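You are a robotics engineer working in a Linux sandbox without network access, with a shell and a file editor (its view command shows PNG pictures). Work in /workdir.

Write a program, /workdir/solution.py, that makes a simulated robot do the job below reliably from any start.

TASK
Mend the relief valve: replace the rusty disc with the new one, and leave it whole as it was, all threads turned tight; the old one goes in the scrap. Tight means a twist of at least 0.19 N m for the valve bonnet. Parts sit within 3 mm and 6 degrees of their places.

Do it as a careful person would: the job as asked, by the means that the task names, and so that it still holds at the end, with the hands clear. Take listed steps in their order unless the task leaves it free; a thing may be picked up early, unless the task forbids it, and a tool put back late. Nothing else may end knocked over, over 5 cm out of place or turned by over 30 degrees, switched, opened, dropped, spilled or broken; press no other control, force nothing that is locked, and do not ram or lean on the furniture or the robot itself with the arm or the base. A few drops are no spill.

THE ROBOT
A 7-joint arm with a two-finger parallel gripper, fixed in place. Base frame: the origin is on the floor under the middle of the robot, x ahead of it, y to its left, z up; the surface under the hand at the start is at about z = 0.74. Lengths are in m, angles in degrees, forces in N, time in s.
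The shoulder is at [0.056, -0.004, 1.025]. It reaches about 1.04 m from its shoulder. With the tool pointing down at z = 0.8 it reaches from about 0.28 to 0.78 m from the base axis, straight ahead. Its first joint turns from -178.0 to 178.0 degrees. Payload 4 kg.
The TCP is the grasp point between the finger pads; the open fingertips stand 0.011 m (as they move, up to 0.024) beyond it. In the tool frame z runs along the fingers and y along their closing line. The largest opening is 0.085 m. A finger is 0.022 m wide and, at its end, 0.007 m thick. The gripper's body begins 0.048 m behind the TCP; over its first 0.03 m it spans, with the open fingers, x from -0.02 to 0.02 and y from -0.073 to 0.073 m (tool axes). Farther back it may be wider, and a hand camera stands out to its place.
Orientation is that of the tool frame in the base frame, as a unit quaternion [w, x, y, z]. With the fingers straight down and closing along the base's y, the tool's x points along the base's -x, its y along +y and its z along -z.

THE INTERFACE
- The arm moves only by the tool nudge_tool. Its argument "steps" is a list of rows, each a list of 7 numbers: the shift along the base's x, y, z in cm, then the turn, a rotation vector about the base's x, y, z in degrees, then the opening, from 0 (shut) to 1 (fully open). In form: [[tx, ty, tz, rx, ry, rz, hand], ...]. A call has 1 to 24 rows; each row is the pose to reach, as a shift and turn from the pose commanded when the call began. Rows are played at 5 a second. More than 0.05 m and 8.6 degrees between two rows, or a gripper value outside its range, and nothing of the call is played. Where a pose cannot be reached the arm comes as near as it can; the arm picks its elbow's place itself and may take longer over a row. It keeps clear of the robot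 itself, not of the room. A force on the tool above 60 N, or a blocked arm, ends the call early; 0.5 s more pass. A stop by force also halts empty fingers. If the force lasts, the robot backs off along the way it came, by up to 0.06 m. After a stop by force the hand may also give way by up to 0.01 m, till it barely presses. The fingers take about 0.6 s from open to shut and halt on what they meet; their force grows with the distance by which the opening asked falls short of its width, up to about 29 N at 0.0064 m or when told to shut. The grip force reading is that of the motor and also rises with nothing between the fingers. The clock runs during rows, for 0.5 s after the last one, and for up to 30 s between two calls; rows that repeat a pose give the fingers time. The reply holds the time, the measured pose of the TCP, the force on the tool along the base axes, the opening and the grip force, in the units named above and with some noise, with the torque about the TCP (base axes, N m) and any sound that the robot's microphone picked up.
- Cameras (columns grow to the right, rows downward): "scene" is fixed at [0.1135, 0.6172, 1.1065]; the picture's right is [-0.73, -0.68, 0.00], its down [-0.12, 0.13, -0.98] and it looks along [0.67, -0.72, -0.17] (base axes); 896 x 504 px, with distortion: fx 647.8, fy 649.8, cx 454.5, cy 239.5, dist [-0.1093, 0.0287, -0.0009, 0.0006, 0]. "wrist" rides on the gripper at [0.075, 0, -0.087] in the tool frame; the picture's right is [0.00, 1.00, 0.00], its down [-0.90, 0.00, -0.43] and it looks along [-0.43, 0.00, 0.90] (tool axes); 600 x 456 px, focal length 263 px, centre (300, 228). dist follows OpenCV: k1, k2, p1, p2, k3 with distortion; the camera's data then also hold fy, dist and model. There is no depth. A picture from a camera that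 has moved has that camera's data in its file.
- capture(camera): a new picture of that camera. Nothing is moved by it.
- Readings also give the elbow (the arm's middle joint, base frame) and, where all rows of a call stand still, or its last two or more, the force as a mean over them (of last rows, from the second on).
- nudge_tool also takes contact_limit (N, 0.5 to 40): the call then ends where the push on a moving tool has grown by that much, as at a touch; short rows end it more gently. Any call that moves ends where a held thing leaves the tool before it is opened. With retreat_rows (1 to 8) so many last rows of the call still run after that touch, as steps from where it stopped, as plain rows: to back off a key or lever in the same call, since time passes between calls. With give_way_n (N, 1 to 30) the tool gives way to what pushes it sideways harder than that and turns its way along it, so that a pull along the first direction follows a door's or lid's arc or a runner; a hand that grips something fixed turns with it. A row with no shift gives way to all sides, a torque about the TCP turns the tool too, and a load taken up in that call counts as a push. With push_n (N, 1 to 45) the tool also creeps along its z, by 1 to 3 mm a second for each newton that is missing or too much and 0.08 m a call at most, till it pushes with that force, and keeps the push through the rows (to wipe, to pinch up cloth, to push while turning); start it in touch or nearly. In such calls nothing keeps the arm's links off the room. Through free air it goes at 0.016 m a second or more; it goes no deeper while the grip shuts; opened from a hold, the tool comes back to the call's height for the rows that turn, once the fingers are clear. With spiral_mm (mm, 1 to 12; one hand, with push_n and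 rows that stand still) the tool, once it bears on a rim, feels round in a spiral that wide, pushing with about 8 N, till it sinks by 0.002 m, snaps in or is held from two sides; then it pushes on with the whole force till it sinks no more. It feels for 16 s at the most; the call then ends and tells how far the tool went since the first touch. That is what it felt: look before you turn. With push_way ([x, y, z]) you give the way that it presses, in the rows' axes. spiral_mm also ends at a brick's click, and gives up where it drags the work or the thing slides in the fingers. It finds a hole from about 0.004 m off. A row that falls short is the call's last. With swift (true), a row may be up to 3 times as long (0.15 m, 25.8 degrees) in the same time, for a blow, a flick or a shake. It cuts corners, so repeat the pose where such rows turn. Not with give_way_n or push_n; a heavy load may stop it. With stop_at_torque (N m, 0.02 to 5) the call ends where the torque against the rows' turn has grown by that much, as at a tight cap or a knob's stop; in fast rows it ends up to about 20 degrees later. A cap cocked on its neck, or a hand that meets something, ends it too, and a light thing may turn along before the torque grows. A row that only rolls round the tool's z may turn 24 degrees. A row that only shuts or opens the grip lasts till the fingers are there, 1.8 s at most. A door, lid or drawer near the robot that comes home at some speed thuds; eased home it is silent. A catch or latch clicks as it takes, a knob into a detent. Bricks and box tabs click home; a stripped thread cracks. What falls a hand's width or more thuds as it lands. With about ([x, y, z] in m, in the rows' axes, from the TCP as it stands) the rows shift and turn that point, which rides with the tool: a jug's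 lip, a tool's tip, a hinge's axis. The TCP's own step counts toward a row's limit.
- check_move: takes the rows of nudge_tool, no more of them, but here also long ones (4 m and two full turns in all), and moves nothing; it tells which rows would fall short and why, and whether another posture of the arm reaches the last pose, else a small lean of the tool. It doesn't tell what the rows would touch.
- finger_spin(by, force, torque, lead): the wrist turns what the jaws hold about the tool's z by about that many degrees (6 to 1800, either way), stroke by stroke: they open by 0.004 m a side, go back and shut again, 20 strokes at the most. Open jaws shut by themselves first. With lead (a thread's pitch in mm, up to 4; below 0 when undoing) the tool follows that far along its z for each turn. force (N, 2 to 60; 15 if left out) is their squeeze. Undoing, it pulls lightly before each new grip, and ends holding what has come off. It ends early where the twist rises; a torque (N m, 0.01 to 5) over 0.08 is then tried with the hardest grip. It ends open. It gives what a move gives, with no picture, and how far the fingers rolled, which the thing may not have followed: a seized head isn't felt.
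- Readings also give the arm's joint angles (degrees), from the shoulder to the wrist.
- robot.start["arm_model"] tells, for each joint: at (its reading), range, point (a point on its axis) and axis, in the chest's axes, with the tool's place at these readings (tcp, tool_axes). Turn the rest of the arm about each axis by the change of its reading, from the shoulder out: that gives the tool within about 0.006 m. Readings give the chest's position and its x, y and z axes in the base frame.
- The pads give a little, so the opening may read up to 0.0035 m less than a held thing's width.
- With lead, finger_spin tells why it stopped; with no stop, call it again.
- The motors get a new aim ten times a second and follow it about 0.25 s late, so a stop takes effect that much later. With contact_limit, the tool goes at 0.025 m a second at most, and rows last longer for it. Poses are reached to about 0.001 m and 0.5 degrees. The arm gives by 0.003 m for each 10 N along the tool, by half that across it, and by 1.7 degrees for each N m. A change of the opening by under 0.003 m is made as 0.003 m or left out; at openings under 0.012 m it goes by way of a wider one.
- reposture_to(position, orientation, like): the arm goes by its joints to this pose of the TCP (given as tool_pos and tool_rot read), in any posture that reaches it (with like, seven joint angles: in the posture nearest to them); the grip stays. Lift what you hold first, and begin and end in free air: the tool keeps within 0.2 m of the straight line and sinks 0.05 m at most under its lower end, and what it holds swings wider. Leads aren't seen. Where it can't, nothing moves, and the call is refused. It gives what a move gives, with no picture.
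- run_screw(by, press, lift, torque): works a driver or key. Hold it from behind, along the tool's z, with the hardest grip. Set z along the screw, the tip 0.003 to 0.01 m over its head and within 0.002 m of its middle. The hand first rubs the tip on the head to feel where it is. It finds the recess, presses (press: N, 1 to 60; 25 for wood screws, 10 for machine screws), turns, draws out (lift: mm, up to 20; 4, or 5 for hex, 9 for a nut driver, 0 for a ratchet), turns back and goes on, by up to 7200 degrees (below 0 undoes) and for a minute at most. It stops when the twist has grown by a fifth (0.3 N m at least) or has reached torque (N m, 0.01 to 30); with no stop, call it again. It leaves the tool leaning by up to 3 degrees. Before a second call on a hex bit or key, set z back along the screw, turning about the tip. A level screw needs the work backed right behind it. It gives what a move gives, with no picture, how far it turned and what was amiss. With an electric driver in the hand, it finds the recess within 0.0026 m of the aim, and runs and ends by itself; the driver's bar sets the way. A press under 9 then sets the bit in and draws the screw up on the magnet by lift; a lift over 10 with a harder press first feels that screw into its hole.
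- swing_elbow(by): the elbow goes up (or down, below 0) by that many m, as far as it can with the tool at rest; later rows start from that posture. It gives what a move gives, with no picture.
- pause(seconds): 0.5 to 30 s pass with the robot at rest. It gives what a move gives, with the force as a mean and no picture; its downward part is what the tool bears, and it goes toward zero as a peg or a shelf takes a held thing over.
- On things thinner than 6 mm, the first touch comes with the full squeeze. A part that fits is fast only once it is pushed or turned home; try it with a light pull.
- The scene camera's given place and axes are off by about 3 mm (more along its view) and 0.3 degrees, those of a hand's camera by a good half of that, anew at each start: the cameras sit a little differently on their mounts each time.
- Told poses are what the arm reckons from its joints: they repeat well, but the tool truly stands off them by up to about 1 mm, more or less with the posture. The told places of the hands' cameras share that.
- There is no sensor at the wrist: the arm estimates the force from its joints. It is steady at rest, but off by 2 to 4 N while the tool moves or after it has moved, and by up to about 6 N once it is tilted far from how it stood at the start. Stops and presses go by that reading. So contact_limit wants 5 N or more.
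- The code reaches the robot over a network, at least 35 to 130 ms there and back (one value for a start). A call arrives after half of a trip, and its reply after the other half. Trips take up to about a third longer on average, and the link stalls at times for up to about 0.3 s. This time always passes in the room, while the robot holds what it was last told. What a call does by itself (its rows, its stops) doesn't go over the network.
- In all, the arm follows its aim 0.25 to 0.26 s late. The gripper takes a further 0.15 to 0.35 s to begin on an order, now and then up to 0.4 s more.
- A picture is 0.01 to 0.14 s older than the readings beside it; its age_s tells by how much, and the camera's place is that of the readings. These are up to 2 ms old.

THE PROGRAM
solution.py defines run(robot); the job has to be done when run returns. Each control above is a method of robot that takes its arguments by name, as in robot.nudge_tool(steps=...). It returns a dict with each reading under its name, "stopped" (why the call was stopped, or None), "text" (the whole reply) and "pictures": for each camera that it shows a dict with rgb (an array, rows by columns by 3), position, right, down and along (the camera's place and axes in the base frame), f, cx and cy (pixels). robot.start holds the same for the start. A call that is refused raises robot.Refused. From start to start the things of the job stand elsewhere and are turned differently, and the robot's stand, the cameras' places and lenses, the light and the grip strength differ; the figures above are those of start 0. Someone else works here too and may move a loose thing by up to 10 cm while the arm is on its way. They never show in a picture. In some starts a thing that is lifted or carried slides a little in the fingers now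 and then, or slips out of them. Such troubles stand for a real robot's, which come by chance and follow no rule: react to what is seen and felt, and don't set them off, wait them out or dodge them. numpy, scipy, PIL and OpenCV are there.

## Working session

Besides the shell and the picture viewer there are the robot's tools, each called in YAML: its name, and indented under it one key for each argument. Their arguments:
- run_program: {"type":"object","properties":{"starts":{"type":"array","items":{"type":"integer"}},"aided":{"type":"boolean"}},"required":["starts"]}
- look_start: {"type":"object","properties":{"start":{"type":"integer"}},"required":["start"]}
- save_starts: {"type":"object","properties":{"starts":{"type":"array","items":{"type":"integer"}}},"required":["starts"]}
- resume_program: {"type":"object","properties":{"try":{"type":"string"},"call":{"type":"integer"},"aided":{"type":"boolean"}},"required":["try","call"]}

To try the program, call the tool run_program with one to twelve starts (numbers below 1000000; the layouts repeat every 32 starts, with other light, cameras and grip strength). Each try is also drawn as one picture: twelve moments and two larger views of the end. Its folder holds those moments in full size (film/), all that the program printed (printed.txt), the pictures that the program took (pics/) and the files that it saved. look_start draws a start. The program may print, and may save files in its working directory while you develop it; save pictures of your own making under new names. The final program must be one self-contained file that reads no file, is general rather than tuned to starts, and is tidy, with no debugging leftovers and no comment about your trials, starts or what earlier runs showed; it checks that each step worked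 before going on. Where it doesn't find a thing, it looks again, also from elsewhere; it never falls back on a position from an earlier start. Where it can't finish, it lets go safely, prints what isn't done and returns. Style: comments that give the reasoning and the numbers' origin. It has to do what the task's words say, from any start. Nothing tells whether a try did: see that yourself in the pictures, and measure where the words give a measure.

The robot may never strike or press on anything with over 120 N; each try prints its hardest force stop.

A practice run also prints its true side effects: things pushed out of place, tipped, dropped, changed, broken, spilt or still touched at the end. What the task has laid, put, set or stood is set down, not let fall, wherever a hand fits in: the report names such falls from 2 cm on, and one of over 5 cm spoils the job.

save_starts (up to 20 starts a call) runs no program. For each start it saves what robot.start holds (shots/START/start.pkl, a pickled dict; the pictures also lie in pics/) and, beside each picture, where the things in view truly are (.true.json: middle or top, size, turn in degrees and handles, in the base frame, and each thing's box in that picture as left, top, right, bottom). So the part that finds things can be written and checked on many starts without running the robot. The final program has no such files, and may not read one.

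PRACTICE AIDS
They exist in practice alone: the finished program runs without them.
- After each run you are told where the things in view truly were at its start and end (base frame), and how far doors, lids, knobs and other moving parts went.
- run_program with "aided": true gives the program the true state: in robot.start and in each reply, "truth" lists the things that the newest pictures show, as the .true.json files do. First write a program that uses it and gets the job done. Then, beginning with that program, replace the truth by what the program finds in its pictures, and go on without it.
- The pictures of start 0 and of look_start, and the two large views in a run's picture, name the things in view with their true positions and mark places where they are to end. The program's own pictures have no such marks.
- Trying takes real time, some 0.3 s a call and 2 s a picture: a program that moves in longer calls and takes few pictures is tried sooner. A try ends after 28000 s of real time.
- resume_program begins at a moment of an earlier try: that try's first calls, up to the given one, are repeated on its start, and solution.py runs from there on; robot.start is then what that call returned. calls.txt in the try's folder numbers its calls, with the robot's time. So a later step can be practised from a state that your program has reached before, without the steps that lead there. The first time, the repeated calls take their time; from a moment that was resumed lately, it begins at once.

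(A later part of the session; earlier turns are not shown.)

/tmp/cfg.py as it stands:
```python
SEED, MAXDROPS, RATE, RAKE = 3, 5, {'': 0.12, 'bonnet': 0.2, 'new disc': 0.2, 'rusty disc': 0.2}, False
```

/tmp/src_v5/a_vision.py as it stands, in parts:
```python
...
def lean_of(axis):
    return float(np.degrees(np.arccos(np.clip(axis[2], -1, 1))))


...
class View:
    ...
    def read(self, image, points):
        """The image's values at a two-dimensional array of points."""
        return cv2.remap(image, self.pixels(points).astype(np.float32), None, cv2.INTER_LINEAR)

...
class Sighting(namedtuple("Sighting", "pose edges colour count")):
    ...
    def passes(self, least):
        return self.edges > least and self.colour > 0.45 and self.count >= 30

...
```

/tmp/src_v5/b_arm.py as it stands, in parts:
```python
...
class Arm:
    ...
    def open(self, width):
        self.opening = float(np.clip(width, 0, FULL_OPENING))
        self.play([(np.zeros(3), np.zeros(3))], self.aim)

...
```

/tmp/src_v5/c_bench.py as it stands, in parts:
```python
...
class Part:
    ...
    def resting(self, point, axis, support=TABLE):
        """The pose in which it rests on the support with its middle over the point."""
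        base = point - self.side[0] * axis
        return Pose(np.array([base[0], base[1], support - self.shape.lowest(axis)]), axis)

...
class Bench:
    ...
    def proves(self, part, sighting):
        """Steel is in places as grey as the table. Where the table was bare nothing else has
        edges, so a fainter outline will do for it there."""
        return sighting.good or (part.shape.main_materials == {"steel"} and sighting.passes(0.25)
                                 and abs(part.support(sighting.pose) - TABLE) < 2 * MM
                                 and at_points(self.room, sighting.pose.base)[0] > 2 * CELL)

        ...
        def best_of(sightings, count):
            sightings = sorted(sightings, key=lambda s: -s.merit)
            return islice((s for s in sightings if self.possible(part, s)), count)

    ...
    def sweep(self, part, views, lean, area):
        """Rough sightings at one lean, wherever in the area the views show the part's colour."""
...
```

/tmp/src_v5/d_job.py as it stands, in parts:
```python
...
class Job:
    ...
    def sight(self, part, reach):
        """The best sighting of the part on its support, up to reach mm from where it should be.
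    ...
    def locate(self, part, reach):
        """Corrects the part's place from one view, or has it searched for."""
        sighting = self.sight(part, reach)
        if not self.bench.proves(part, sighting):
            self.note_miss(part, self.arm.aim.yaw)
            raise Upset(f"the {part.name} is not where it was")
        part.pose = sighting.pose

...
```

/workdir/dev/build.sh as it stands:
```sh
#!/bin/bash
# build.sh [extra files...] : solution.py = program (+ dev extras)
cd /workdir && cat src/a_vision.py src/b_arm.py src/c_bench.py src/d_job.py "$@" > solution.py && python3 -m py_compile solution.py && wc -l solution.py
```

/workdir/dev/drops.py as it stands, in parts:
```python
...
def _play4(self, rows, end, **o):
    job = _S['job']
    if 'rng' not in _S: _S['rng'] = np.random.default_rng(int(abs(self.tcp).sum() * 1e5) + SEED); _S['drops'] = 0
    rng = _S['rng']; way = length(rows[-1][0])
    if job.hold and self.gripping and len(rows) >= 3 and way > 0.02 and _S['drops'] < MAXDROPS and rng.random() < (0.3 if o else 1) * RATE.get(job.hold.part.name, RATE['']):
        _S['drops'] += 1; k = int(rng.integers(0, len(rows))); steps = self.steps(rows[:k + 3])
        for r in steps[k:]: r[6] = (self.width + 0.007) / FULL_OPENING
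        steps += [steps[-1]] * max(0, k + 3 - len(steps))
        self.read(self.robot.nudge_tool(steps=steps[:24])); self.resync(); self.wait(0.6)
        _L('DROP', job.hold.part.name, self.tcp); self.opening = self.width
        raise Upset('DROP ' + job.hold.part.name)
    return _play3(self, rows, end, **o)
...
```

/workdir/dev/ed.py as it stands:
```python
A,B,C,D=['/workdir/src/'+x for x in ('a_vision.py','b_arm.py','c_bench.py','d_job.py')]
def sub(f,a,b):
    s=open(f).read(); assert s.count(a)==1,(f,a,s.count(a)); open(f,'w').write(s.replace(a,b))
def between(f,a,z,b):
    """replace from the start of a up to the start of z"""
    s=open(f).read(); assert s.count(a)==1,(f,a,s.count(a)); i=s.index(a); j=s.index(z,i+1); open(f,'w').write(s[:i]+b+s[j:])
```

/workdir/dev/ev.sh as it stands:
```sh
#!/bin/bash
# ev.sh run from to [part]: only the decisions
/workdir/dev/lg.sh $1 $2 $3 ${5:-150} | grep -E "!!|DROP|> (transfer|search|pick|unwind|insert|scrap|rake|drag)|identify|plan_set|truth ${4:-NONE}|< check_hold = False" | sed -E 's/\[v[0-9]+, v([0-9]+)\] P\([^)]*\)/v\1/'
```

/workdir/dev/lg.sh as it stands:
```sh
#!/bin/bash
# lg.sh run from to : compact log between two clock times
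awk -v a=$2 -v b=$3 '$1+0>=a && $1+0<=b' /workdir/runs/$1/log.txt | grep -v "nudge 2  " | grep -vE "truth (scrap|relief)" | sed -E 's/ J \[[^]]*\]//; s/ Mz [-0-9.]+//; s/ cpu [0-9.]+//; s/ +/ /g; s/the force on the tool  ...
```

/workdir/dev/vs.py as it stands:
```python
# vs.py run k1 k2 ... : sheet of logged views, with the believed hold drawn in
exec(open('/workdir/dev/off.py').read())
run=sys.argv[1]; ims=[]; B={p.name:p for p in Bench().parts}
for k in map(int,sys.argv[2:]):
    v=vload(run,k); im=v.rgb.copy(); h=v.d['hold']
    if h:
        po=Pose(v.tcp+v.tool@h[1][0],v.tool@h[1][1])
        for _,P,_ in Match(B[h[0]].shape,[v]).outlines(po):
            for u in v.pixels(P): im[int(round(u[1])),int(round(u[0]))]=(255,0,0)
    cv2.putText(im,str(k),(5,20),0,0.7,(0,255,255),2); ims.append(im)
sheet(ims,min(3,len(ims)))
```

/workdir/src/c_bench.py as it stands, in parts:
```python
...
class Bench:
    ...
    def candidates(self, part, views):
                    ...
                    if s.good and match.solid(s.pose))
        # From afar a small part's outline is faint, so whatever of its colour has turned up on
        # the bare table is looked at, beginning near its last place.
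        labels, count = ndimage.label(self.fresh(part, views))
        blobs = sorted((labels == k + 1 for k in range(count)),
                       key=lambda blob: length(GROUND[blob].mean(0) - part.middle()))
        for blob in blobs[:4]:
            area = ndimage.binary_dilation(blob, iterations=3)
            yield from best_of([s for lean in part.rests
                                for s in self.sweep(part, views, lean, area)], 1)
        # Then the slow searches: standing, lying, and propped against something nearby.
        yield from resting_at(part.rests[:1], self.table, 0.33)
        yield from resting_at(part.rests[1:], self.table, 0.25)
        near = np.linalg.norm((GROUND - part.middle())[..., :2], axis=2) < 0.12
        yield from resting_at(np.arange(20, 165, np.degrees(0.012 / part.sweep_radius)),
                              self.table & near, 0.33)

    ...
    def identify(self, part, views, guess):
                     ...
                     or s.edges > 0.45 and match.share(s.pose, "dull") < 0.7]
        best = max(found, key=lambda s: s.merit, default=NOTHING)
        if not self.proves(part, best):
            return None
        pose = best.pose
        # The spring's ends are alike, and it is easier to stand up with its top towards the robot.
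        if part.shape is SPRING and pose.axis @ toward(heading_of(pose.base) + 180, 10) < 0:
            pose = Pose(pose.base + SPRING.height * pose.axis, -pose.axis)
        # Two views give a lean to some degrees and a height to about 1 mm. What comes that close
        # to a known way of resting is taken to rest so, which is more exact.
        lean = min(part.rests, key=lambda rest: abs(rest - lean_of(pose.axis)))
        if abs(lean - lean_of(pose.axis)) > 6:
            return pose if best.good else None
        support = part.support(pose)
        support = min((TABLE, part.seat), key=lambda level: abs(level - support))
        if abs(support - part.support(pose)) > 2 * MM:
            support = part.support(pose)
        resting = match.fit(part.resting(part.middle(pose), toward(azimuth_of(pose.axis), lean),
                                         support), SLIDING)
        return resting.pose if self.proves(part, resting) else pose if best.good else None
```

View /tmp/a.png

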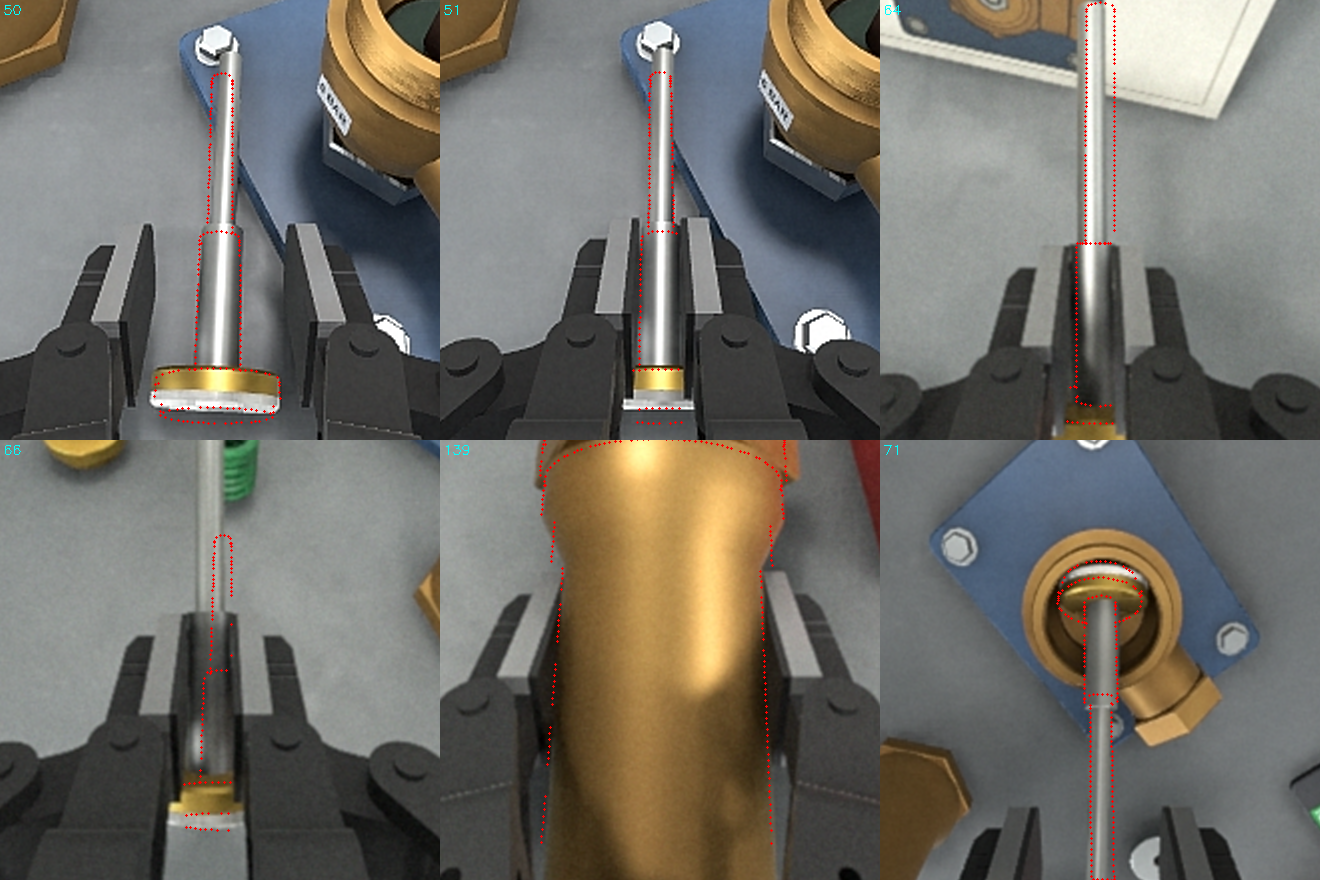

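```bash
cd /workdir && cat > /tmp/e.py <<'EOF'
exec(open('/workdir/dev/ed.py').read())
sub(C,'''        # Two views give a lean to some degrees and a height to about 1 mm. What comes that close
        # to a known way of resting is taken to rest so, which is more exact.
        lean = min(part.rests, key=lambda rest: abs(rest - lean_of(pose.axis)))
        if abs(lean - lean_of(pose.axis)) > 6:
            return pose if best.good else None
''','''        # Two views give a lean to some degrees and a height to about 1 mm. What comes that close
        # to a known way of resting, and fits about as well so, is taken to rest so.
        lean = min(part.rests, key=lambda rest: abs(rest - lean_of(pose.axis)))
        if abs(lean - lean_of(pose.axis)) > 6:
            return pose if best.good else None
''')
sub(C,'''        return resting.pose if self.proves(part, resting) else pose if best.good else None
''','''        if self.proves(part, resting) and resting.edges > best.edges - (0.08 if lean else 0.2):
            return resting.pose
        return pose if best.good else None
''')
sub(C,'''            yield from best_of([s for lean in part.rests
                                for s in self.sweep(part, views, lean, area)], 1)
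''','''            yield from best_of([s for lean in part.rests for s in self.sweep(part, views, lean, area)
                                if s.edges > 0.1 and s.colour > 0.3], 1)
''')
sub(C,'''            yield from best_of([s for lean in part.rests for s in self.sweep(part, views, lean, area)
                                if s.edges > 0.1 and s.colour > 0.3], 1)
''','''            rough = [s for lean in part.rests for s in self.sweep(part, views, lean, area)]
            yield from best_of([s for s in rough if s.edges > 0.1 and s.colour > 0.3], 1)
''')
sub(D,'''        """Corrects the part's place from one view, or has it searched for."""
        sighting = self.sight(part, reach)
        if not self.bench.proves(part, sighting):
''','''        """Corrects the part's place from one view, or has it searched for. The lean of a fallen
        part may be off by some degrees, so its outline needn't agree as well."""
        sighting = self.sight(part, reach)
        if not (self.bench.proves(part, sighting)
                or lean_of(part.pose.axis) > 3 and sighting.passes(0.25)):
''')
EOF
python3 /tmp/e.py; (timeout 550 python3 /tmp/t13.py 20 019_start22 019_start35 019_start39 > /tmp/o1.txt 2>&1 & timeout 550 python3 /tmp/t13.py 20 019_start41 019_start29 017_start27 > /tmp/o2.txt 2>&1; wait); cat /tmp/o1.txt /tmp/o2.txt | grep -v "now None"
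```

```text
019_start22 bonnet 15 was P([0 now lean 95 err 0.5 tilt 95 7.6s
019_start22 rusty disc 53 was P([0 now lean 0 err 1.1 tilt 0 7.8s
019_start22 new disc 69 was P([0 now lean 53 err 4.8 tilt 60 7.5s
019_start22 new disc 78 was P([0 now lean 53 err 3.8 tilt 60 7.6s
019_start22 new disc 86 was P([0 now lean 0 err 0.8 tilt 0 4.4s
019_start22 spindle guid 99 was P([  now lean 0 err 0.6 tilt 0 3.7s
019_start22 spindle guid 108 was P([0 now lean 0 err 0.5 tilt 0 3.1s
019_start35 bonnet 16 was P([0 now lean 0 err 0.6 tilt 0 7.0s
019_start35 spring 30 was P([0 now lean 0 err 0.7 tilt 0 1.4s
019_start35 spindle guid 44 was P([  now lean 0 err 0.6 tilt 0 3.6s
019_start35 rusty disc 52 was P([  now lean 97 err 0.7 tilt 97 4.2s
019_start35 rusty disc 66 was P([  now lean 97 err 1.1 tilt 97 4.1s
019_start35 rusty disc 74 was P([  now lean 97 err 0.9 tilt 97 4.0s
019_start35 rusty disc 82 was P([  now lean 97 err 1.0 tilt 97 4.0s
019_start35 new disc 103 was P([  now lean 0 err 0.8 tilt 0 4.7s
019_start39 lower spring 33 was P([  now lean 0 None 1.4s
019_start39 spindle guid 43 was P([  now lean 0 None 3.5s
019_start39 new disc 47 was P([0 now lean 97 None 5.1s
019_start39 new disc 56 was P([0 now lean 97 None 4.7s
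019_start39 rusty disc 73 was P([  now lean 0 err 0.9 tilt 0 4.1s
019_start39 spindle guid 101 was P([0 now lean 0 None 4.2s
019_start39 spindle guid 108 was P([0 now lean 0 None 3.8s
019_start41 new disc 52 was P([0 now lean 97 err 0.6 tilt 97 4.5s
019_start41 new disc 59 was P([0 now lean 97 err 1.4 tilt 97 4.4s
019_start41 new disc 69 was P([0 now lean 96 err 0.7 tilt 97 4.4s
019_start41 new disc 82 was P([0 now lean 0 err 1.0 tilt 0 4.2s
019_start41 upper spring 113 was P([0 now lean 0 None 1.4s
019_start41 bonnet 126 was P([  now lean 95 err 0.3 tilt 95 7.3s
019_start41 bonnet 135 was P([  now lean 95 err 0.4 tilt 95 7.4s
019_start29 spindle guid 39 was P([0 now lean 0 err 1.3 tilt 0 4.2s
019_start29 rusty disc 54 was P([  now lean 0 err 0.3 tilt 0 4.2s
019_start29 spindle guid 81 was P([0 now lean 0 err 1.6 tilt 0 4.0s
019_start29 spindle guid 90 was P([0 now lean 0 err 1.4 tilt 0 3.5s
019_start29 spindle guid 97 was P([0 now lean 0 err 0.9 tilt 0 3.5s
017_start27 bonnet 16 was P([  now lean 0 err 1.2 tilt 0 7.3s
017_start27 spring 29 was P([0 now lean 0 None 1.9s
017_start27 spring 80 was P([  now lean 0 err 0.7 tilt 0 1.3s
017_start27 spring 87 was P([0 now lean 90 None 1.6s
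017_start27 spring 91 was P([  now lean 90 err 3.7 tilt 90 1.4s
017_start27 spring 102 was P([0 now lean 90 err 1.8 tilt 90 1.4s
017_start27 spring 114 was P([  now lean 0 err 1.3 tilt 180 1.5s
017_start27 upper spring 129 was P([0 now lean 0 None 1.8s
017_start27 bonnet 148 was P([  now lean 88 err 1.4 tilt 88 7.6s
017_start27 bonnet 152 was P([  now lean 87 err 1.3 tilt 87 7.5s
017_start27 bonnet 162 was P([  now lean 95 err 0.7 tilt 95 7.8s
017_start27 bonnet 169 was P([  now lean 95 err 1.0 tilt 95 7.5s
017_start27 bonnet 176 was P([  now lean 95 err 0.9 tilt 95 7.0s
017_start27 bonnet 180 was None now lean 95 err 1.0 tilt 95 7.0s
017_start27 bonnet 184 was None now lean 95 err 1.0 tilt 95 7.2s
017_start27 bonnet 196 was None now lean 95 err 0.9 tilt 95 7.0s
017_start27 bonnet 204 was None now lean 94 err 1.2 tilt 95 7.0s
```

```bash
cd /workdir && echo "SEED, MAXDROPS, RATE, RAKE = 4, 6, {'': 0.18, 'bonnet': 0.2, 'new disc': 0.2, 'rusty disc': 0.2}, False" > /tmp/cfg.py && sed -i 's/(0.3 if o else 1)/(0 if o else 1)/' dev/drops.py && dev/build.sh dev/harness.py dev/drops.py /tmp/cfg.py
```

```text
2102 solution.py
```

run_program:
  starts: [65,66,44,46,48,51,55,58]
  aided: true

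```text
start 65: the program ran to its end; ended at 1040 s after 816 calls; force stops 0; side effects: none; picture: runs/020_start65/film.png
truly, at the start (base frame, m): new disc middle [0.6, 0.112, 0.792], turned -165.0 degrees; valve bonnet middle [0.72, 0.05, 0.858], turned 90.0 degrees; scrap top [0.71, 0.36, 0.744], turned 90.0 degrees; relief valve leaflet middle [0.392, -0.044, 0.873], turned 91.0 degrees
truly, at the end (base frame, m): valve bonnet middle [0.72, 0.05, 0.858], turned 103.0 degrees; rusty disc middle [0.709, 0.359, 0.796], turned 119.0 degrees; scrap top [0.71, 0.36, 0.744], turned 90.0 degrees; relief valve leaflet middle [0.392, -0.044, 0.873], turned 91.0 degrees; scrap tray middle [0.71, 0.36, 0.755], turned 90.0 degrees
The valve has its new disc and is tight; the rusty disc is in the scrap.
t=1040 views=153 424 DROP lower spring plate; 495 DROP lower spring plate; 539 DROP lower spring plate; 584 DROP lower spring plate; 704 DROP upper spring plate; 855 DROP bonnet

start 66: the program ran to its end; ended at 923 s after 655 calls; force stops 0; side effects: none; picture: runs/020_start66/film.png
truly, at the start (base frame, m): new disc middle [0.542, 0.095, 0.792], turned 53.0 degrees; valve bonnet middle [0.72, -0.15, 0.858], turned 90.0 degrees; scrap top [0.71, 0.16, 0.744], turned 90.0 degrees; relief valve leaflet middle [0.433, -0.229, 0.873], turned 83.0 degrees
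truly, at the end (base frame, m): valve bonnet middle [0.72, -0.15, 0.858], turned 122.0 degrees; rusty disc middle [0.711, 0.159, 0.796], turned 116.0 degrees; scrap top [0.71, 0.16, 0.744], turned 90.0 degrees; relief valve leaflet middle [0.433, -0.229, 0.873], turned 83.0 degrees; scrap tray middle [0.71, 0.16, 0.755], turned 90.0 degrees
The valve has its new disc and is tight; the rusty disc is in the scrap.
t=923 views=122 129 DROP bonnet; 288 DROP lower spring plate; 361 DROP spindle guide; 410 DROP spindle guide; 535 DROP spindle guide; 630 DROP lower spring plate

start 44: the program ran to its end; ended at 1055 s after 777 calls; force stops 0; side effects: none; picture: runs/020_start44/film.png
truly, at the start (base frame, m): new disc middle [0.618, 0.008, 0.792], turned 86.0 degrees; valve bonnet middle [0.68, 0.15, 0.858], turned -90.0 degrees; scrap top [0.69, -0.16, 0.744], turned -90.0 degrees; scrap tray middle [0.69, -0.16, 0.755], turned -90.0 degrees
truly, at the end (base frame, m): valve bonnet middle [0.68, 0.15, 0.858], turned -16.0 degrees; rusty disc middle [0.691, -0.16, 0.796], turned -121.0 degrees; scrap top [0.69, -0.16, 0.744], turned -90.0 degrees; relief valve leaflet middle [0.966, 0.194, 0.873], turned -91.0 degrees; scrap tray middle [0.69, -0.16, 0.755], turned -90.0 degrees
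The valve has its new disc and is tight; the rusty disc is in the scrap.
t=1055 views=148 131 DROP bonnet; 316 DROP spring; 384 DROP lower spring plate; 423 SLIP 14;; 471 DROP spindle guide; 601 DROP spindle guide; 725 DROP spindle guide

start 46: the program ran to its end; ended at 1079 s after 786 calls; force stops 0; side effects: none; picture: runs/020_start46/film.png
truly, at the start (base frame, m): new disc middle [0.53, 0.047, 0.792], turned -20.0 degrees; valve bonnet middle [0.68, 0.05, 0.858], turned -90.0 degrees; scrap top [0.69, -0.26, 0.744], turned -90.0 degrees
truly, at the end (base frame, m): valve bonnet middle [0.68, 0.05, 0.858], turned -84.0 degrees; rusty disc middle [0.691, -0.261, 0.796], turned 16.0 degrees; scrap top [0.69, -0.26, 0.744], turned -90.0 degrees; relief valve leaflet middle [0.944, 0.14, 0.873], turned -99.0 degrees; scrap tray middle [0.69, -0.26, 0.755], turned -90.0 degrees
The valve has its new disc and is tight; the rusty disc is in the scrap.
t=1079 views=148 226 DROP lower spring plate; 270 DROP lower spring plate; 351 DROP rusty disc; 394 rusty disc can't be gripped where it lies; 621 DROP spindle guide; 665 DROP spindle guide; 874 DROP upper spring plate

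start 48: the program ran to its end; ended at 12498 s after 5051 calls; force stops 0; side effects: relief scrap was pushed out of place; picture: runs/020_start48/film.png
truly, at the start (base frame, m): new disc middle [0.8, -0.111, 0.792], turned 111.0 degrees; valve bonnet middle [0.68, 0.1, 0.858], turned -90.0 degrees; scrap top [0.69, -0.21, 0.744], turned -90.0 degrees
truly, at the end (base frame, m): 
Stopped: a pose is out of reach. Not done: fit the new disc; fit the spindle guide; fit the lower spring plate; fit the spring; fit the upper spring plate; fit the bonnet; tighten the bonnet.
t=12498 views=1170 133 DROP bonnet; 219 DROP upper spring plate; 259 DROP spring; 288 spring is not where it was; 394 something is in way; 397 DROP spring; 451 DROP spring; 625 DROP new disc; 672 new disc is out of reach; 778 new disc can't be gripped where it lies; 887 new disc is not where it was; 1344 new disc is not where it was; 1967 new disc is not where it was; 2004 new disc is not where it was; 2515 a pose is out of reach; 2916 a pose is out of reach; 3866 a pose is out of reach; 4237 a pose is out of reach; 4607 a pose is out of reach; 4727 a pose is out of reach; 4767 a pose is out of reach; 5139 a pose is out of reach; 5498 a pose is out of reach; 5919 new disc is not where it was; 5963 new disc can't be gripped where it lies; 7095 a pose is out of reach; 7568 a pose is out of reach; 7940 a pose is out of reach

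start 51: the program ran to its end; ended at 1111 s after 827 calls; force stops 0; side effects: none; picture: runs/020_start51/film.png
truly, at the start (base frame, m): new disc middle [0.816, 0.154, 0.792], turned -149.0 degrees; valve bonnet middle [0.68, 0.25, 0.858], turned -90.0 degrees; scrap top [0.69, -0.06, 0.744], turned -90.0 degrees; scrap tray middle [0.69, -0.06, 0.755], turned -90.0 degrees
truly, at the end (base frame, m): valve bonnet middle [0.68, 0.25, 0.858], turned 49.0 degrees; rusty disc middle [0.691, -0.06, 0.796], turned -74.0 degrees; scrap top [0.69, -0.06, 0.744], turned -90.0 degrees; relief valve leaflet middle [1.006, 0.143, 0.873], turned -83.0 degrees; scrap tray middle [0.69, -0.06, 0.755], turned -90.0 degrees
The valve has its new disc and is tight; the rusty disc is in the scrap.
t=1111 views=156 282 DROP rusty disc; 435 DROP rusty disc; 488 DROP rusty disc; 573 DROP new disc; 796 DROP upper spring plate; 880 DROP bonnet

start 55: the program ran to its end; ended at 1158 s after 806 calls; force stops 0; side effects: none; picture: runs/020_start55/film.png
truly, at the start (base frame, m): new disc middle [0.593, 0.08, 0.792], turned 121.0 degrees; valve bonnet middle [0.73, 0.15, 0.858], turned -90.0 degrees; scrap top [0.74, -0.16, 0.744], turned -90.0 degrees
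truly, at the end (base frame, m): valve bonnet middle [0.73, 0.15, 0.858], turned -153.0 degrees; rusty disc middle [0.741, -0.161, 0.796], turned 161.0 degrees; scrap top [0.74, -0.16, 0.744], turned -90.0 degrees; relief valve leaflet middle [1.026, 0.28, 0.873], turned -106.0 degrees; scrap tray middle [0.74, -0.16, 0.755], turned -90.0 degrees
The valve has its new disc and is tight; the rusty disc is in the scrap.
t=1158 views=152 141 DROP bonnet; 369 DROP rusty disc; 666 lower spring plate is not where it was; 824 DROP bonnet; 920 DROP bonnet; 971 DROP bonnet

start 58: the program ran to its end; ended at 1626 s after 1220 calls; force stops 0; side effects: none; picture: runs/020_start58/film.png
truly, at the start (base frame, m): new disc middle [0.569, 0.036, 0.792], turned 67.0 degrees; valve bonnet middle [0.68, 0.2, 0.858], turned -90.0 degrees; scrap top [0.69, -0.11, 0.744], turned -90.0 degrees
truly, at the end (base frame, m): valve bonnet middle [0.68, 0.2, 0.858], turned 28.0 degrees; rusty disc middle [0.691, -0.111, 0.796], turned 98.0 degrees; scrap top [0.69, -0.11, 0.744], turned -90.0 degrees; relief valve leaflet middle [0.988, 0.163, 0.873], turned -90.0 degrees; scrap tray middle [0.69, -0.11, 0.755], turned -90.0 degrees
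The valve has its new disc and is tight; the rusty disc is in the scrap.
t=1626 views=226 171 DROP upper spring plate; 275 SLIP 2; ; 529 DROP rusty disc; 578 DROP rusty disc; 694 DROP rusty disc; 742 DROP rusty disc; 799 DROP rusty disc; 1157 SLIP 9; ; 1272 SLIP 1; ; 1330 SLIP 8; ; 1452 bonnet has slid in fingers
```

```bash
cd /workdir; dev/ev.sh 020_start48 600 2600 "(new disc|scrap tray)" | cut -c1-150 | grep -v "= None" | head -70
```

```text
 605.5 > transfer new disc valve
 605.5 > pick new disc G(yaw -9 tilt 15 pinch [0. 0. 8.6] spare 22)
 621.9 > insert
 624.9 DROP new disc [ 0.7976 -0.1112 0.9062]
 624.9 !! Upset travel DROP new disc
 624.9 > recover DROP new disc
 628.6 > search new disc
 633.6 truth new disc [0.708, -0.114, 0.749] 97
 671.9 < identify new disc v103 = P([ 0.7579 -0.113 0.7514] lean 96.5 az -179)
 671.9 > transfer new disc table
 671.9 > rake new disc
 671.9 !! OutOfReach rake the new disc is out of reach
 680.2 > unwind
 682.3 > search new disc
 756.0 < identify new disc v111 = P([ 0.7607 -0.1139 0.7626] lean 96.5 az 178)
 756.0 > transfer new disc table
 756.0 > rake new disc
 777.9 !! Upset transfer the new disc can't be gripped where it lies
 781.6 > search new disc
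 824.2 < identify new disc v117 = P([ 0.7556 -0.1242 0.7565] lean 94.6 az 138)
 824.2 > search spindle guide
 845.7 < identify spindle guide v121 = P([ 0.5921 -0.0317 0.74 ] lean 0.0 az -148)
 845.7 > transfer new disc table
 845.7 > pick new disc G(yaw -42 tilt 57 pinch [-2.5 0. 16.1] spare 12)
 857.2 truth new disc [0.717, -0.09, 0.751] 94
 871.9 truth new disc [0.717, -0.091, 0.79] 94
 871.9 < plan_set_aside = H([ 0.5484 -0.1405 0.7808] 27 -37.4)
 879.4 truth new disc [0.529, -0.151, 0.831] 0
 882.8 truth new disc [0.528, -0.152, 0.829] 1
 882.8 < check_hold = False
 886.9 truth new disc [0.557, -0.135, 0.827] 10
 886.9 !! Upset set_down the new disc is not where it was
 890.7 > search new disc
 959.9 truth new disc [0.622, -0.074, 0.754] 97
1331.8 < identify new disc v180 = P([ 0.5863 -0.1095 0.7599] lean 96.5 az 44)
1331.8 > transfer new disc table
1331.8 > pick new disc G(yaw 44 tilt -36 pinch [ 3. 0. 16.7] spare 22)
1343.8 !! Upset approach the new disc is not where it was
1347.7 > search new disc
1949.3 < identify new disc v243 = P([ 0.5868 -0.1101 0.7601] lean 96.5 az 46)
1949.3 > transfer new disc table
1955.8 > pick new disc G(yaw 46 tilt -39 pinch [ 3. 0. 16.9] spare 22)
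1967.4 !! Upset approach the new disc is not where it was
1971.3 > search new disc
1992.7 < identify new disc v249 = P([ 0.5742 -0.0963 0.7593] lean 96.6 az 39)
1992.7 > transfer new disc table
1992.7 > pick new disc G(yaw 39 tilt -18 pinch [ 2. 0. 15.9] spare 12)
2004.5 !! Upset approach the new disc is not where it was
2008.3 > search new disc
2090.9 truth new disc [0.613, -0.063, 0.753] 97
2515.4 !! OutOfReach travel a pose is out of reach
2518.7 > unwind
2521.6 > search new disc
```

View /workdir/runs/020_start48/film.png

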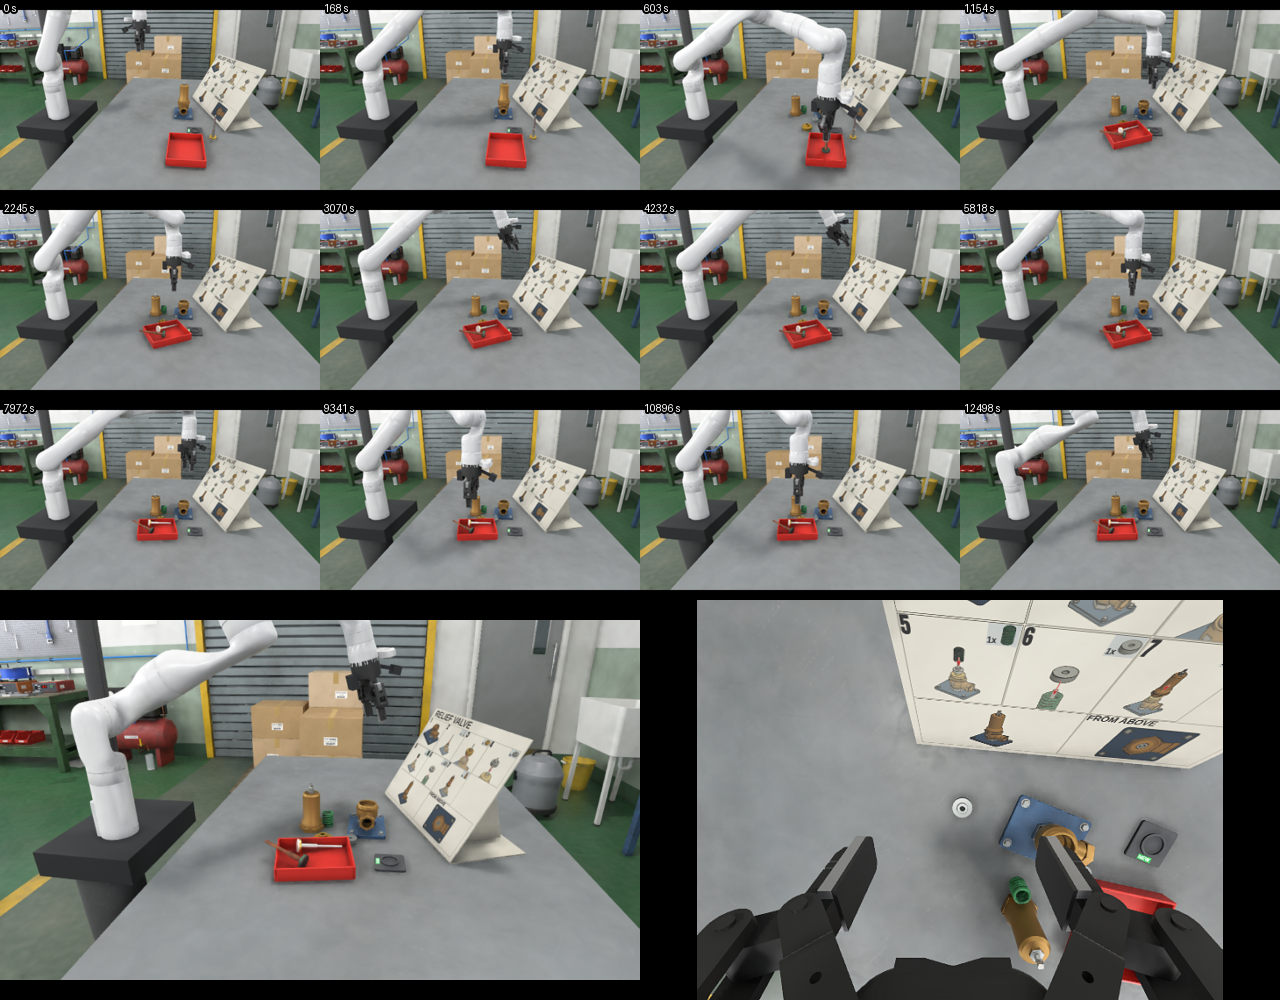

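```bash
cd /workdir && grep -E "truth scrap" runs/020_start48/log.txt | sed -E 's/ +/ /g' | head -24; dev/lg.sh 020_start48 845 892 150 | grep -vE "pause"
```

```text
 9.6 truth scrap [0.69, -0.21, 0.744] None
 9.6 truth scrap tray [0.69, -0.21, 0.755] 0
 633.6 truth scrap [0.69, -0.213, 0.744] None
 633.6 truth scrap tray [0.69, -0.213, 0.755] 0
 857.2 truth scrap [0.617, -0.117, 0.744] None
 857.2 truth scrap tray [0.617, -0.117, 0.755] 0
 864.4 truth scrap [0.615, -0.118, 0.744] None
 864.4 truth scrap tray [0.615, -0.118, 0.755] 0
2090.9 truth scrap [0.612, -0.113, 0.744] None
2090.9 truth scrap tray [0.612, -0.113, 0.755] 0
6078.3 truth scrap [0.57, -0.085, 0.744] None
6078.3 truth scrap tray [0.57, -0.085, 0.755] 0
 845.7 view 121 [0.5942 0.0187 0.8623] w 0.0853
 845.7 < look_at = [v120, v121]
 845.7 fit [v120, v121] S(P([ 0.5921 -0.0317 0.74 ] lean 0.0 az -148) e0.65 c0.92 n344 m7.6) moved [ 0.2 -0.1 -0. ]
 845.7 < identify spindle guide [v120, v121] P([ 0.5913 -0.0312 0.74 ] lean 0.0 az 0) = P([ 0.5921 -0.0317 0.74 ] lean 0.0 az -148)
 845.7 > transfer new disc table
 845.7 < can_visit H([ 0.7244 -0.0961 0.7649] -42 57.0) = True
 845.7 > pick new disc G(yaw -42 tilt 57 pinch [-2.5 0. 16.1] spare 12)
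 845.7 > approach new disc G(yaw -42 tilt 57 pinch [-2.5 0. 16.1] spare 12)
 851.1 . nudge 1 [0.5942, 0.0187, 0.8622] F [0.2, 0.5, -1.9] w 0.0231
 851.1 > travel H([ 0.7244 -0.0961 0.808 ] -42 57.0)
 855.0 . nudge 12 [0.7251, -0.0961, 0.8966] F [1.3, 0.6, -3.7] w 0.0231
 856.2 . nudge 3 [0.724, -0.0965, 0.8085] F [-0.1, -2.1, -2.2] w 0.0231
 857.2 truth new disc [0.717, -0.09, 0.751] 94
 857.2 view 122 [ 0.7239 -0.0958 0.8084] w 0.0231
 857.2 fit [v122] S(P([ 0.7546 -0.1241 0.7565] lean 94.6 az 138) e0.52 c0.86 n168 m3.6) moved [-0.4 0.1 -0. ]
 858.1 . nudge 1 [0.7239, -0.0959, 0.8084] F [0.5, -2.2, -2.1] w 0.0231
 860.6 . nudge 9 G [0.7243, -0.0945, 0.7727] F [0.2, 0.8, -0.4] w 0.0231 stopped in row 9: TOUCH
 861.9 . nudge 1 G [0.7233, -0.095, 0.773] F [0.3, 0.9, -0.9] w 0.0231 stopped in row 1: TOUCH
 863.4 . nudge 1 [0.7235, -0.0954, 0.7739] F [0.1, 1.2, -2.5] w 0.0231
 864.4 view 123 [ 0.7235 -0.0954 0.7739] w 0.0231
 864.4 fit [v123] S(P([ 0.7547 -0.1238 0.7565] lean 94.6 az 138) e0.57 c0.81 n201 m4.2) moved [ 0.2 0.3 -0. ]
 866.0 . nudge 1 G [0.7235, -0.0954, 0.7739] F [0.1, 1.2, -2.5] w 0.0231
 867.2 . nudge 1 [0.7235, -0.0953, 0.7738] F [0.1, 1.3, -2.5] w 0.0109
 868.2 view 124 [ 0.7235 -0.0953 0.7738] w 0.0109
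 868.2 fit [v124] S(P([ 0.7549 -0.1236 0.7565] lean 94.6 az 138) e0.55 c0.73 n150 m3.1) moved [0.1 0.2 0. ]
 869.7 . nudge 4 [0.7234, -0.0954, 0.784] F [0.5, 1.9, -5.9] w 0.0109
 869.7 > set_aside
 869.7 > lift_clear
 870.8 . nudge 3 [0.7234, -0.0959, 0.8121] F [0.9, -1.5, -4.4] w 0.0109
 870.8 > check_hold
 871.9 truth new disc [0.717, -0.091, 0.79] 94
 871.9 view 125 [ 0.7235 -0.0957 0.812 ] w 0.0109
 871.9 fit [v125] S(P([ 0.7548 -0.1241 0.7946] lean 94.5 az 138) e0.56 c0.87 n145 m3.7) moved [-0. -0.1 0. ]
 871.9 < check_hold = True
 871.9 < can_visit H([ 0.5484 -0.1405 0.7808] 27 -37.4) = True
 871.9 < plan_set_aside = H([ 0.5484 -0.1405 0.7808] 27 -37.4)
 871.9 > travel H([ 0.5484 -0.1405 0.8208] 27 -37.4)
 877.6 . nudge 20 [0.5485, -0.1409, 0.8257] F [2.1, 1.3, -3.0] w 0.0109
 878.3 . nudge 1 [0.5483, -0.141, 0.8202] F [1.5, 0.5, -0.9] w 0.0109
 878.3 > check_hold
 879.4 truth new disc [0.529, -0.151, 0.831] 0
 879.4 truth spindle guide [0.592, -0.032, 0.753] 0
 879.4 truth rusty disc [0.559, -0.144, 0.772] 85
 879.4 view 126 [ 0.5486 -0.1408 0.8206] w 0.0109
 879.4 fit [v126] S(P([ 0.5303 -0.1506 0.7798] lean 0.2 az 172) e0.49 c0.67 n153 m2.4) moved [-0.2 -0.1 0. ]
 879.4 < check_hold = True
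 879.4 > set_down H([ 0.5484 -0.1405 0.7808] 27 -37.4) 0.7400
 880.7 . nudge 7 G [0.5481, -0.1409, 0.8178] F [2.1, -0.3, -0.6] w 0.0109 stopped in row 3: TOUCH
 881.7 . nudge 7 G [0.5482, -0.1406, 0.8177] F [1.8, 0.3, -1.7] w 0.0109 stopped in row 3: TOUCH
 881.7 > check_hold
 882.8 truth new disc [0.528, -0.152, 0.829] 1
 882.8 truth rusty disc [0.559, -0.144, 0.773] 90
 882.8 view 127 [ 0.5482 -0.1407 0.8176] w 0.0109
 882.8 fit [v127] S(P([ 0.5279 -0.1516 0.7769] lean 0.1 az 86) e0.39 c0.65 n155 m1.5) moved [-2. -1.2 0. ]
 882.8 < check_hold = False
 885.8 . nudge 1 [0.5482, -0.1407, 0.8177] F [2.1, 0.2, -1.9] w 0.0231
 885.8 < let_go = new disc
 886.9 truth new disc [0.557, -0.135, 0.827] 10
 886.9 truth rusty disc [0.559, -0.144, 0.77] 77
 886.9 view 128 [ 0.5482 -0.1407 0.8177] w 0.0231
 886.9 fit [v128] S(P([ 0.5192 -0.1502 0.74 ] lean 0.0 az 119) e0.11 c0.17 n228 m-0.2) moved [-0.3 -0.2 0. ]
 886.9 !! Upset set_down the new disc is not where it was
 886.9 > recover the new disc is not where it was
 888.1 . nudge 1 [0.5482, -0.1407, 0.8177] F [2.1, 0.2, -2.1] w 0.0351
 890.7 > search new disc
 891.8 . nudge 3 [0.548, -0.1398, 0.8979] F [-1.4, -0.8, -3.6] w 0.0351
```

```bash
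cd /workdir && dev/lg.sh 020_start48 660 690 150 | grep -vE "pause|fit" | tail -22; echo; dev/lg.sh 020_start48 750 790 150 | grep -vE "pause|fit"; python3 dev/vs.py 020_start48 103 104 111 112 113 117
```

```text
 671.9 < identify new disc [v102, v103] P([ 0.7595 -0.1123 0.7594] lean 97.7 az -180) = P([ 0.7579 -0.113 0.7514] lean 96.5 az -179)
 671.9 > transfer new disc table
 671.9 > rake new disc
 671.9 !! OutOfReach rake the new disc is out of reach
 671.9 > recover the new disc is out of reach
 677.7 . nudge 1 [0.738, -0.0633, 0.9423] F [0.2, -1.0, -0.2] w 0.0853
 680.2 > unwind
 682.3 . repos 0 [0.7377, -0.0634, 1.0002] F [1.2, -1.0, -3.1] w 0.0853
 682.3 > search new disc
 683.1 . nudge 1 [0.7378, -0.0634, 0.9998] F [1.2, -0.9, -3.1] w 0.0853
 683.8 . nudge 1 [0.7378, -0.0634, 0.9997] F [1.2, -1.0, -3.1] w 0.0853
 683.8 > look_at [ 0.7281 -0.1133 0.74 ] 0.2700 0.0700
 683.8 > travel H([ 0.6475 -0.1706 1.0008] -10 15.0)
 685.5 . nudge 5 [0.6471, -0.1705, 1.0008] F [1.3, 0.7, -2.7] w 0.0853
 686.5 view 104 [ 0.6469 -0.1704 1.0009] w 0.0853
 686.5 > travel H([ 0.6709 -0.0326 1.0008] -10 15.0)
 688.1 . nudge 5 [0.671, -0.0337, 1.001] F [0.2, -0.9, -2.5] w 0.0853
 689.2 view 105 [ 0.6711 -0.0327 1.0009] w 0.0853
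 689.2 < look_at = [v104, v105]
 689.2 candidate S(P([ 0.4628 -0.547 0.7586] lean 93.9 az 143) e0.49 c0.58 n30 m0.9)
 689.2 > look_at [ 0.4388 -0.5291 0.7566] 0.1100 0.0500
 689.2 > travel H([ 0.3981 -0.5582 0.8666] -54 0.0)

 750.0 . nudge 1 [0.7203, -0.1639, 0.8726] F [0.5, -0.8, 0.5] w 0.0853
 751.0 view 110 [ 0.7202 -0.1638 0.8725] w 0.0853
 751.0 > travel H([ 0.7364 -0.0652 0.8735] -10 0.0)
 752.0 . nudge 1 [0.7198, -0.1639, 0.892] F [-1.2, -1.2, -0.1] w 0.0853
 753.5 . nudge 4 [0.7366, -0.0654, 0.8856] F [0.9, 0.7, -2.0] w 0.0853
 755.0 . nudge 1 [0.7361, -0.0642, 0.8728] F [1.6, 0.2, 0.0] w 0.0853
 756.0 view 111 [ 0.7362 -0.0644 0.8731] w 0.0853
 756.0 < look_at = [v110, v111]
 756.0 < identify new disc [v110, v111] P([ 0.7575 -0.1149 0.7685] lean 99.6 az 179) = P([ 0.7607 -0.1139 0.7626] lean 96.5 az 178)
 756.0 > transfer new disc table
 756.0 > rake new disc
 756.0 < can_visit H([ 0.6864 -0.1495 0.7755] -10 20.0) = True
 762.5 . nudge 1 [0.7362, -0.0643, 0.873] F [1.6, 0.3, -0.5] w 0.0
 762.5 > travel H([ 0.6864 -0.1495 0.8455] -10 20.0)
 763.2 . nudge 1 [0.7357, -0.0646, 0.8988] F [1.0, 0.0, -0.5] w 0.0
 764.8 . nudge 4 [0.6859, -0.1492, 0.8989] F [0.8, 1.3, -3.2] w 0.0
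 769.5 . nudge 15 G [0.6864, -0.1501, 0.7752] F [0.0, -0.2, 1.1] w 0.0
 772.3 . nudge 18 G [0.6714, -0.1092, 0.7758] F [-0.5, -0.1, -1.7] w 0.0 stopped in row 11: TOUCH
 773.6 . nudge 10 G [0.6666, -0.1045, 0.7748] F [-1.4, -0.8, -2.0] w 0.0 stopped in row 4: TOUCH
 775.5 . nudge 9 G [0.6603, -0.088, 0.775] F [0.4, -0.9, -2.2] w 0.0 stopped in row 6: TOUCH
 777.0 . nudge 5 G [0.6528, -0.0669, 0.7756] F [-1.1, -3.9, -1.7] w 0.0
 777.9 . nudge 1 [0.6557, -0.0701, 0.7757] F [0.2, -0.5, -1.6] w 0.0
 777.9 < rake = True
 777.9 !! Upset transfer the new disc can't be gripped where it lies
 777.9 > recover the new disc can't be gripped where it lies
 779.1 . nudge 1 [0.6543, -0.0707, 0.7756] F [-1.2, -1.7, -1.1] w 0.0117
 781.6 > search new disc
 783.2 . nudge 5 [0.6546, -0.0705, 0.9005] F [0.7, -1.0, -0.5] w 0.012
 784.9 . nudge 1 [0.6549, -0.0706, 0.9005] F [0.5, -1.1, -0.2] w 0.0853
 784.9 > look_at [ 0.7309 -0.1131 0.74 ] 0.2700 0.0700
 784.9 > travel H([ 0.6503 -0.1705 1.0008] -10 15.0)
 786.3 . nudge 4 [0.6485, -0.1701, 1.0007] F [-0.1, -0.3, -2.4] w 0.0853
 787.3 view 112 [ 0.6487 -0.1709 1.0008] w 0.0853
 787.3 > travel H([ 0.6736 -0.0325 1.0008] -10 15.0)
 788.9 . nudge 5 [0.6723, -0.0329, 1.0006] F [0.6, -0.5, -0.7] w 0.0853
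 790.0 view 113 [ 0.6722 -0.033 1.0007] w 0.0853
 790.0 < look_at = [v112, v113]
 790.0 candidate S(P([ 0.583 -0.0378 0.7554] lean 96.5 az -141) e0.31 c0.47 n152 m0.7)
 790.0 > look_at [ 0.5599 -0.0566 0.752 ] 0.1100 0.0500
 790.0 > travel H([ 0.5542 -0.1063 0.862 ] -6 0.0)
```

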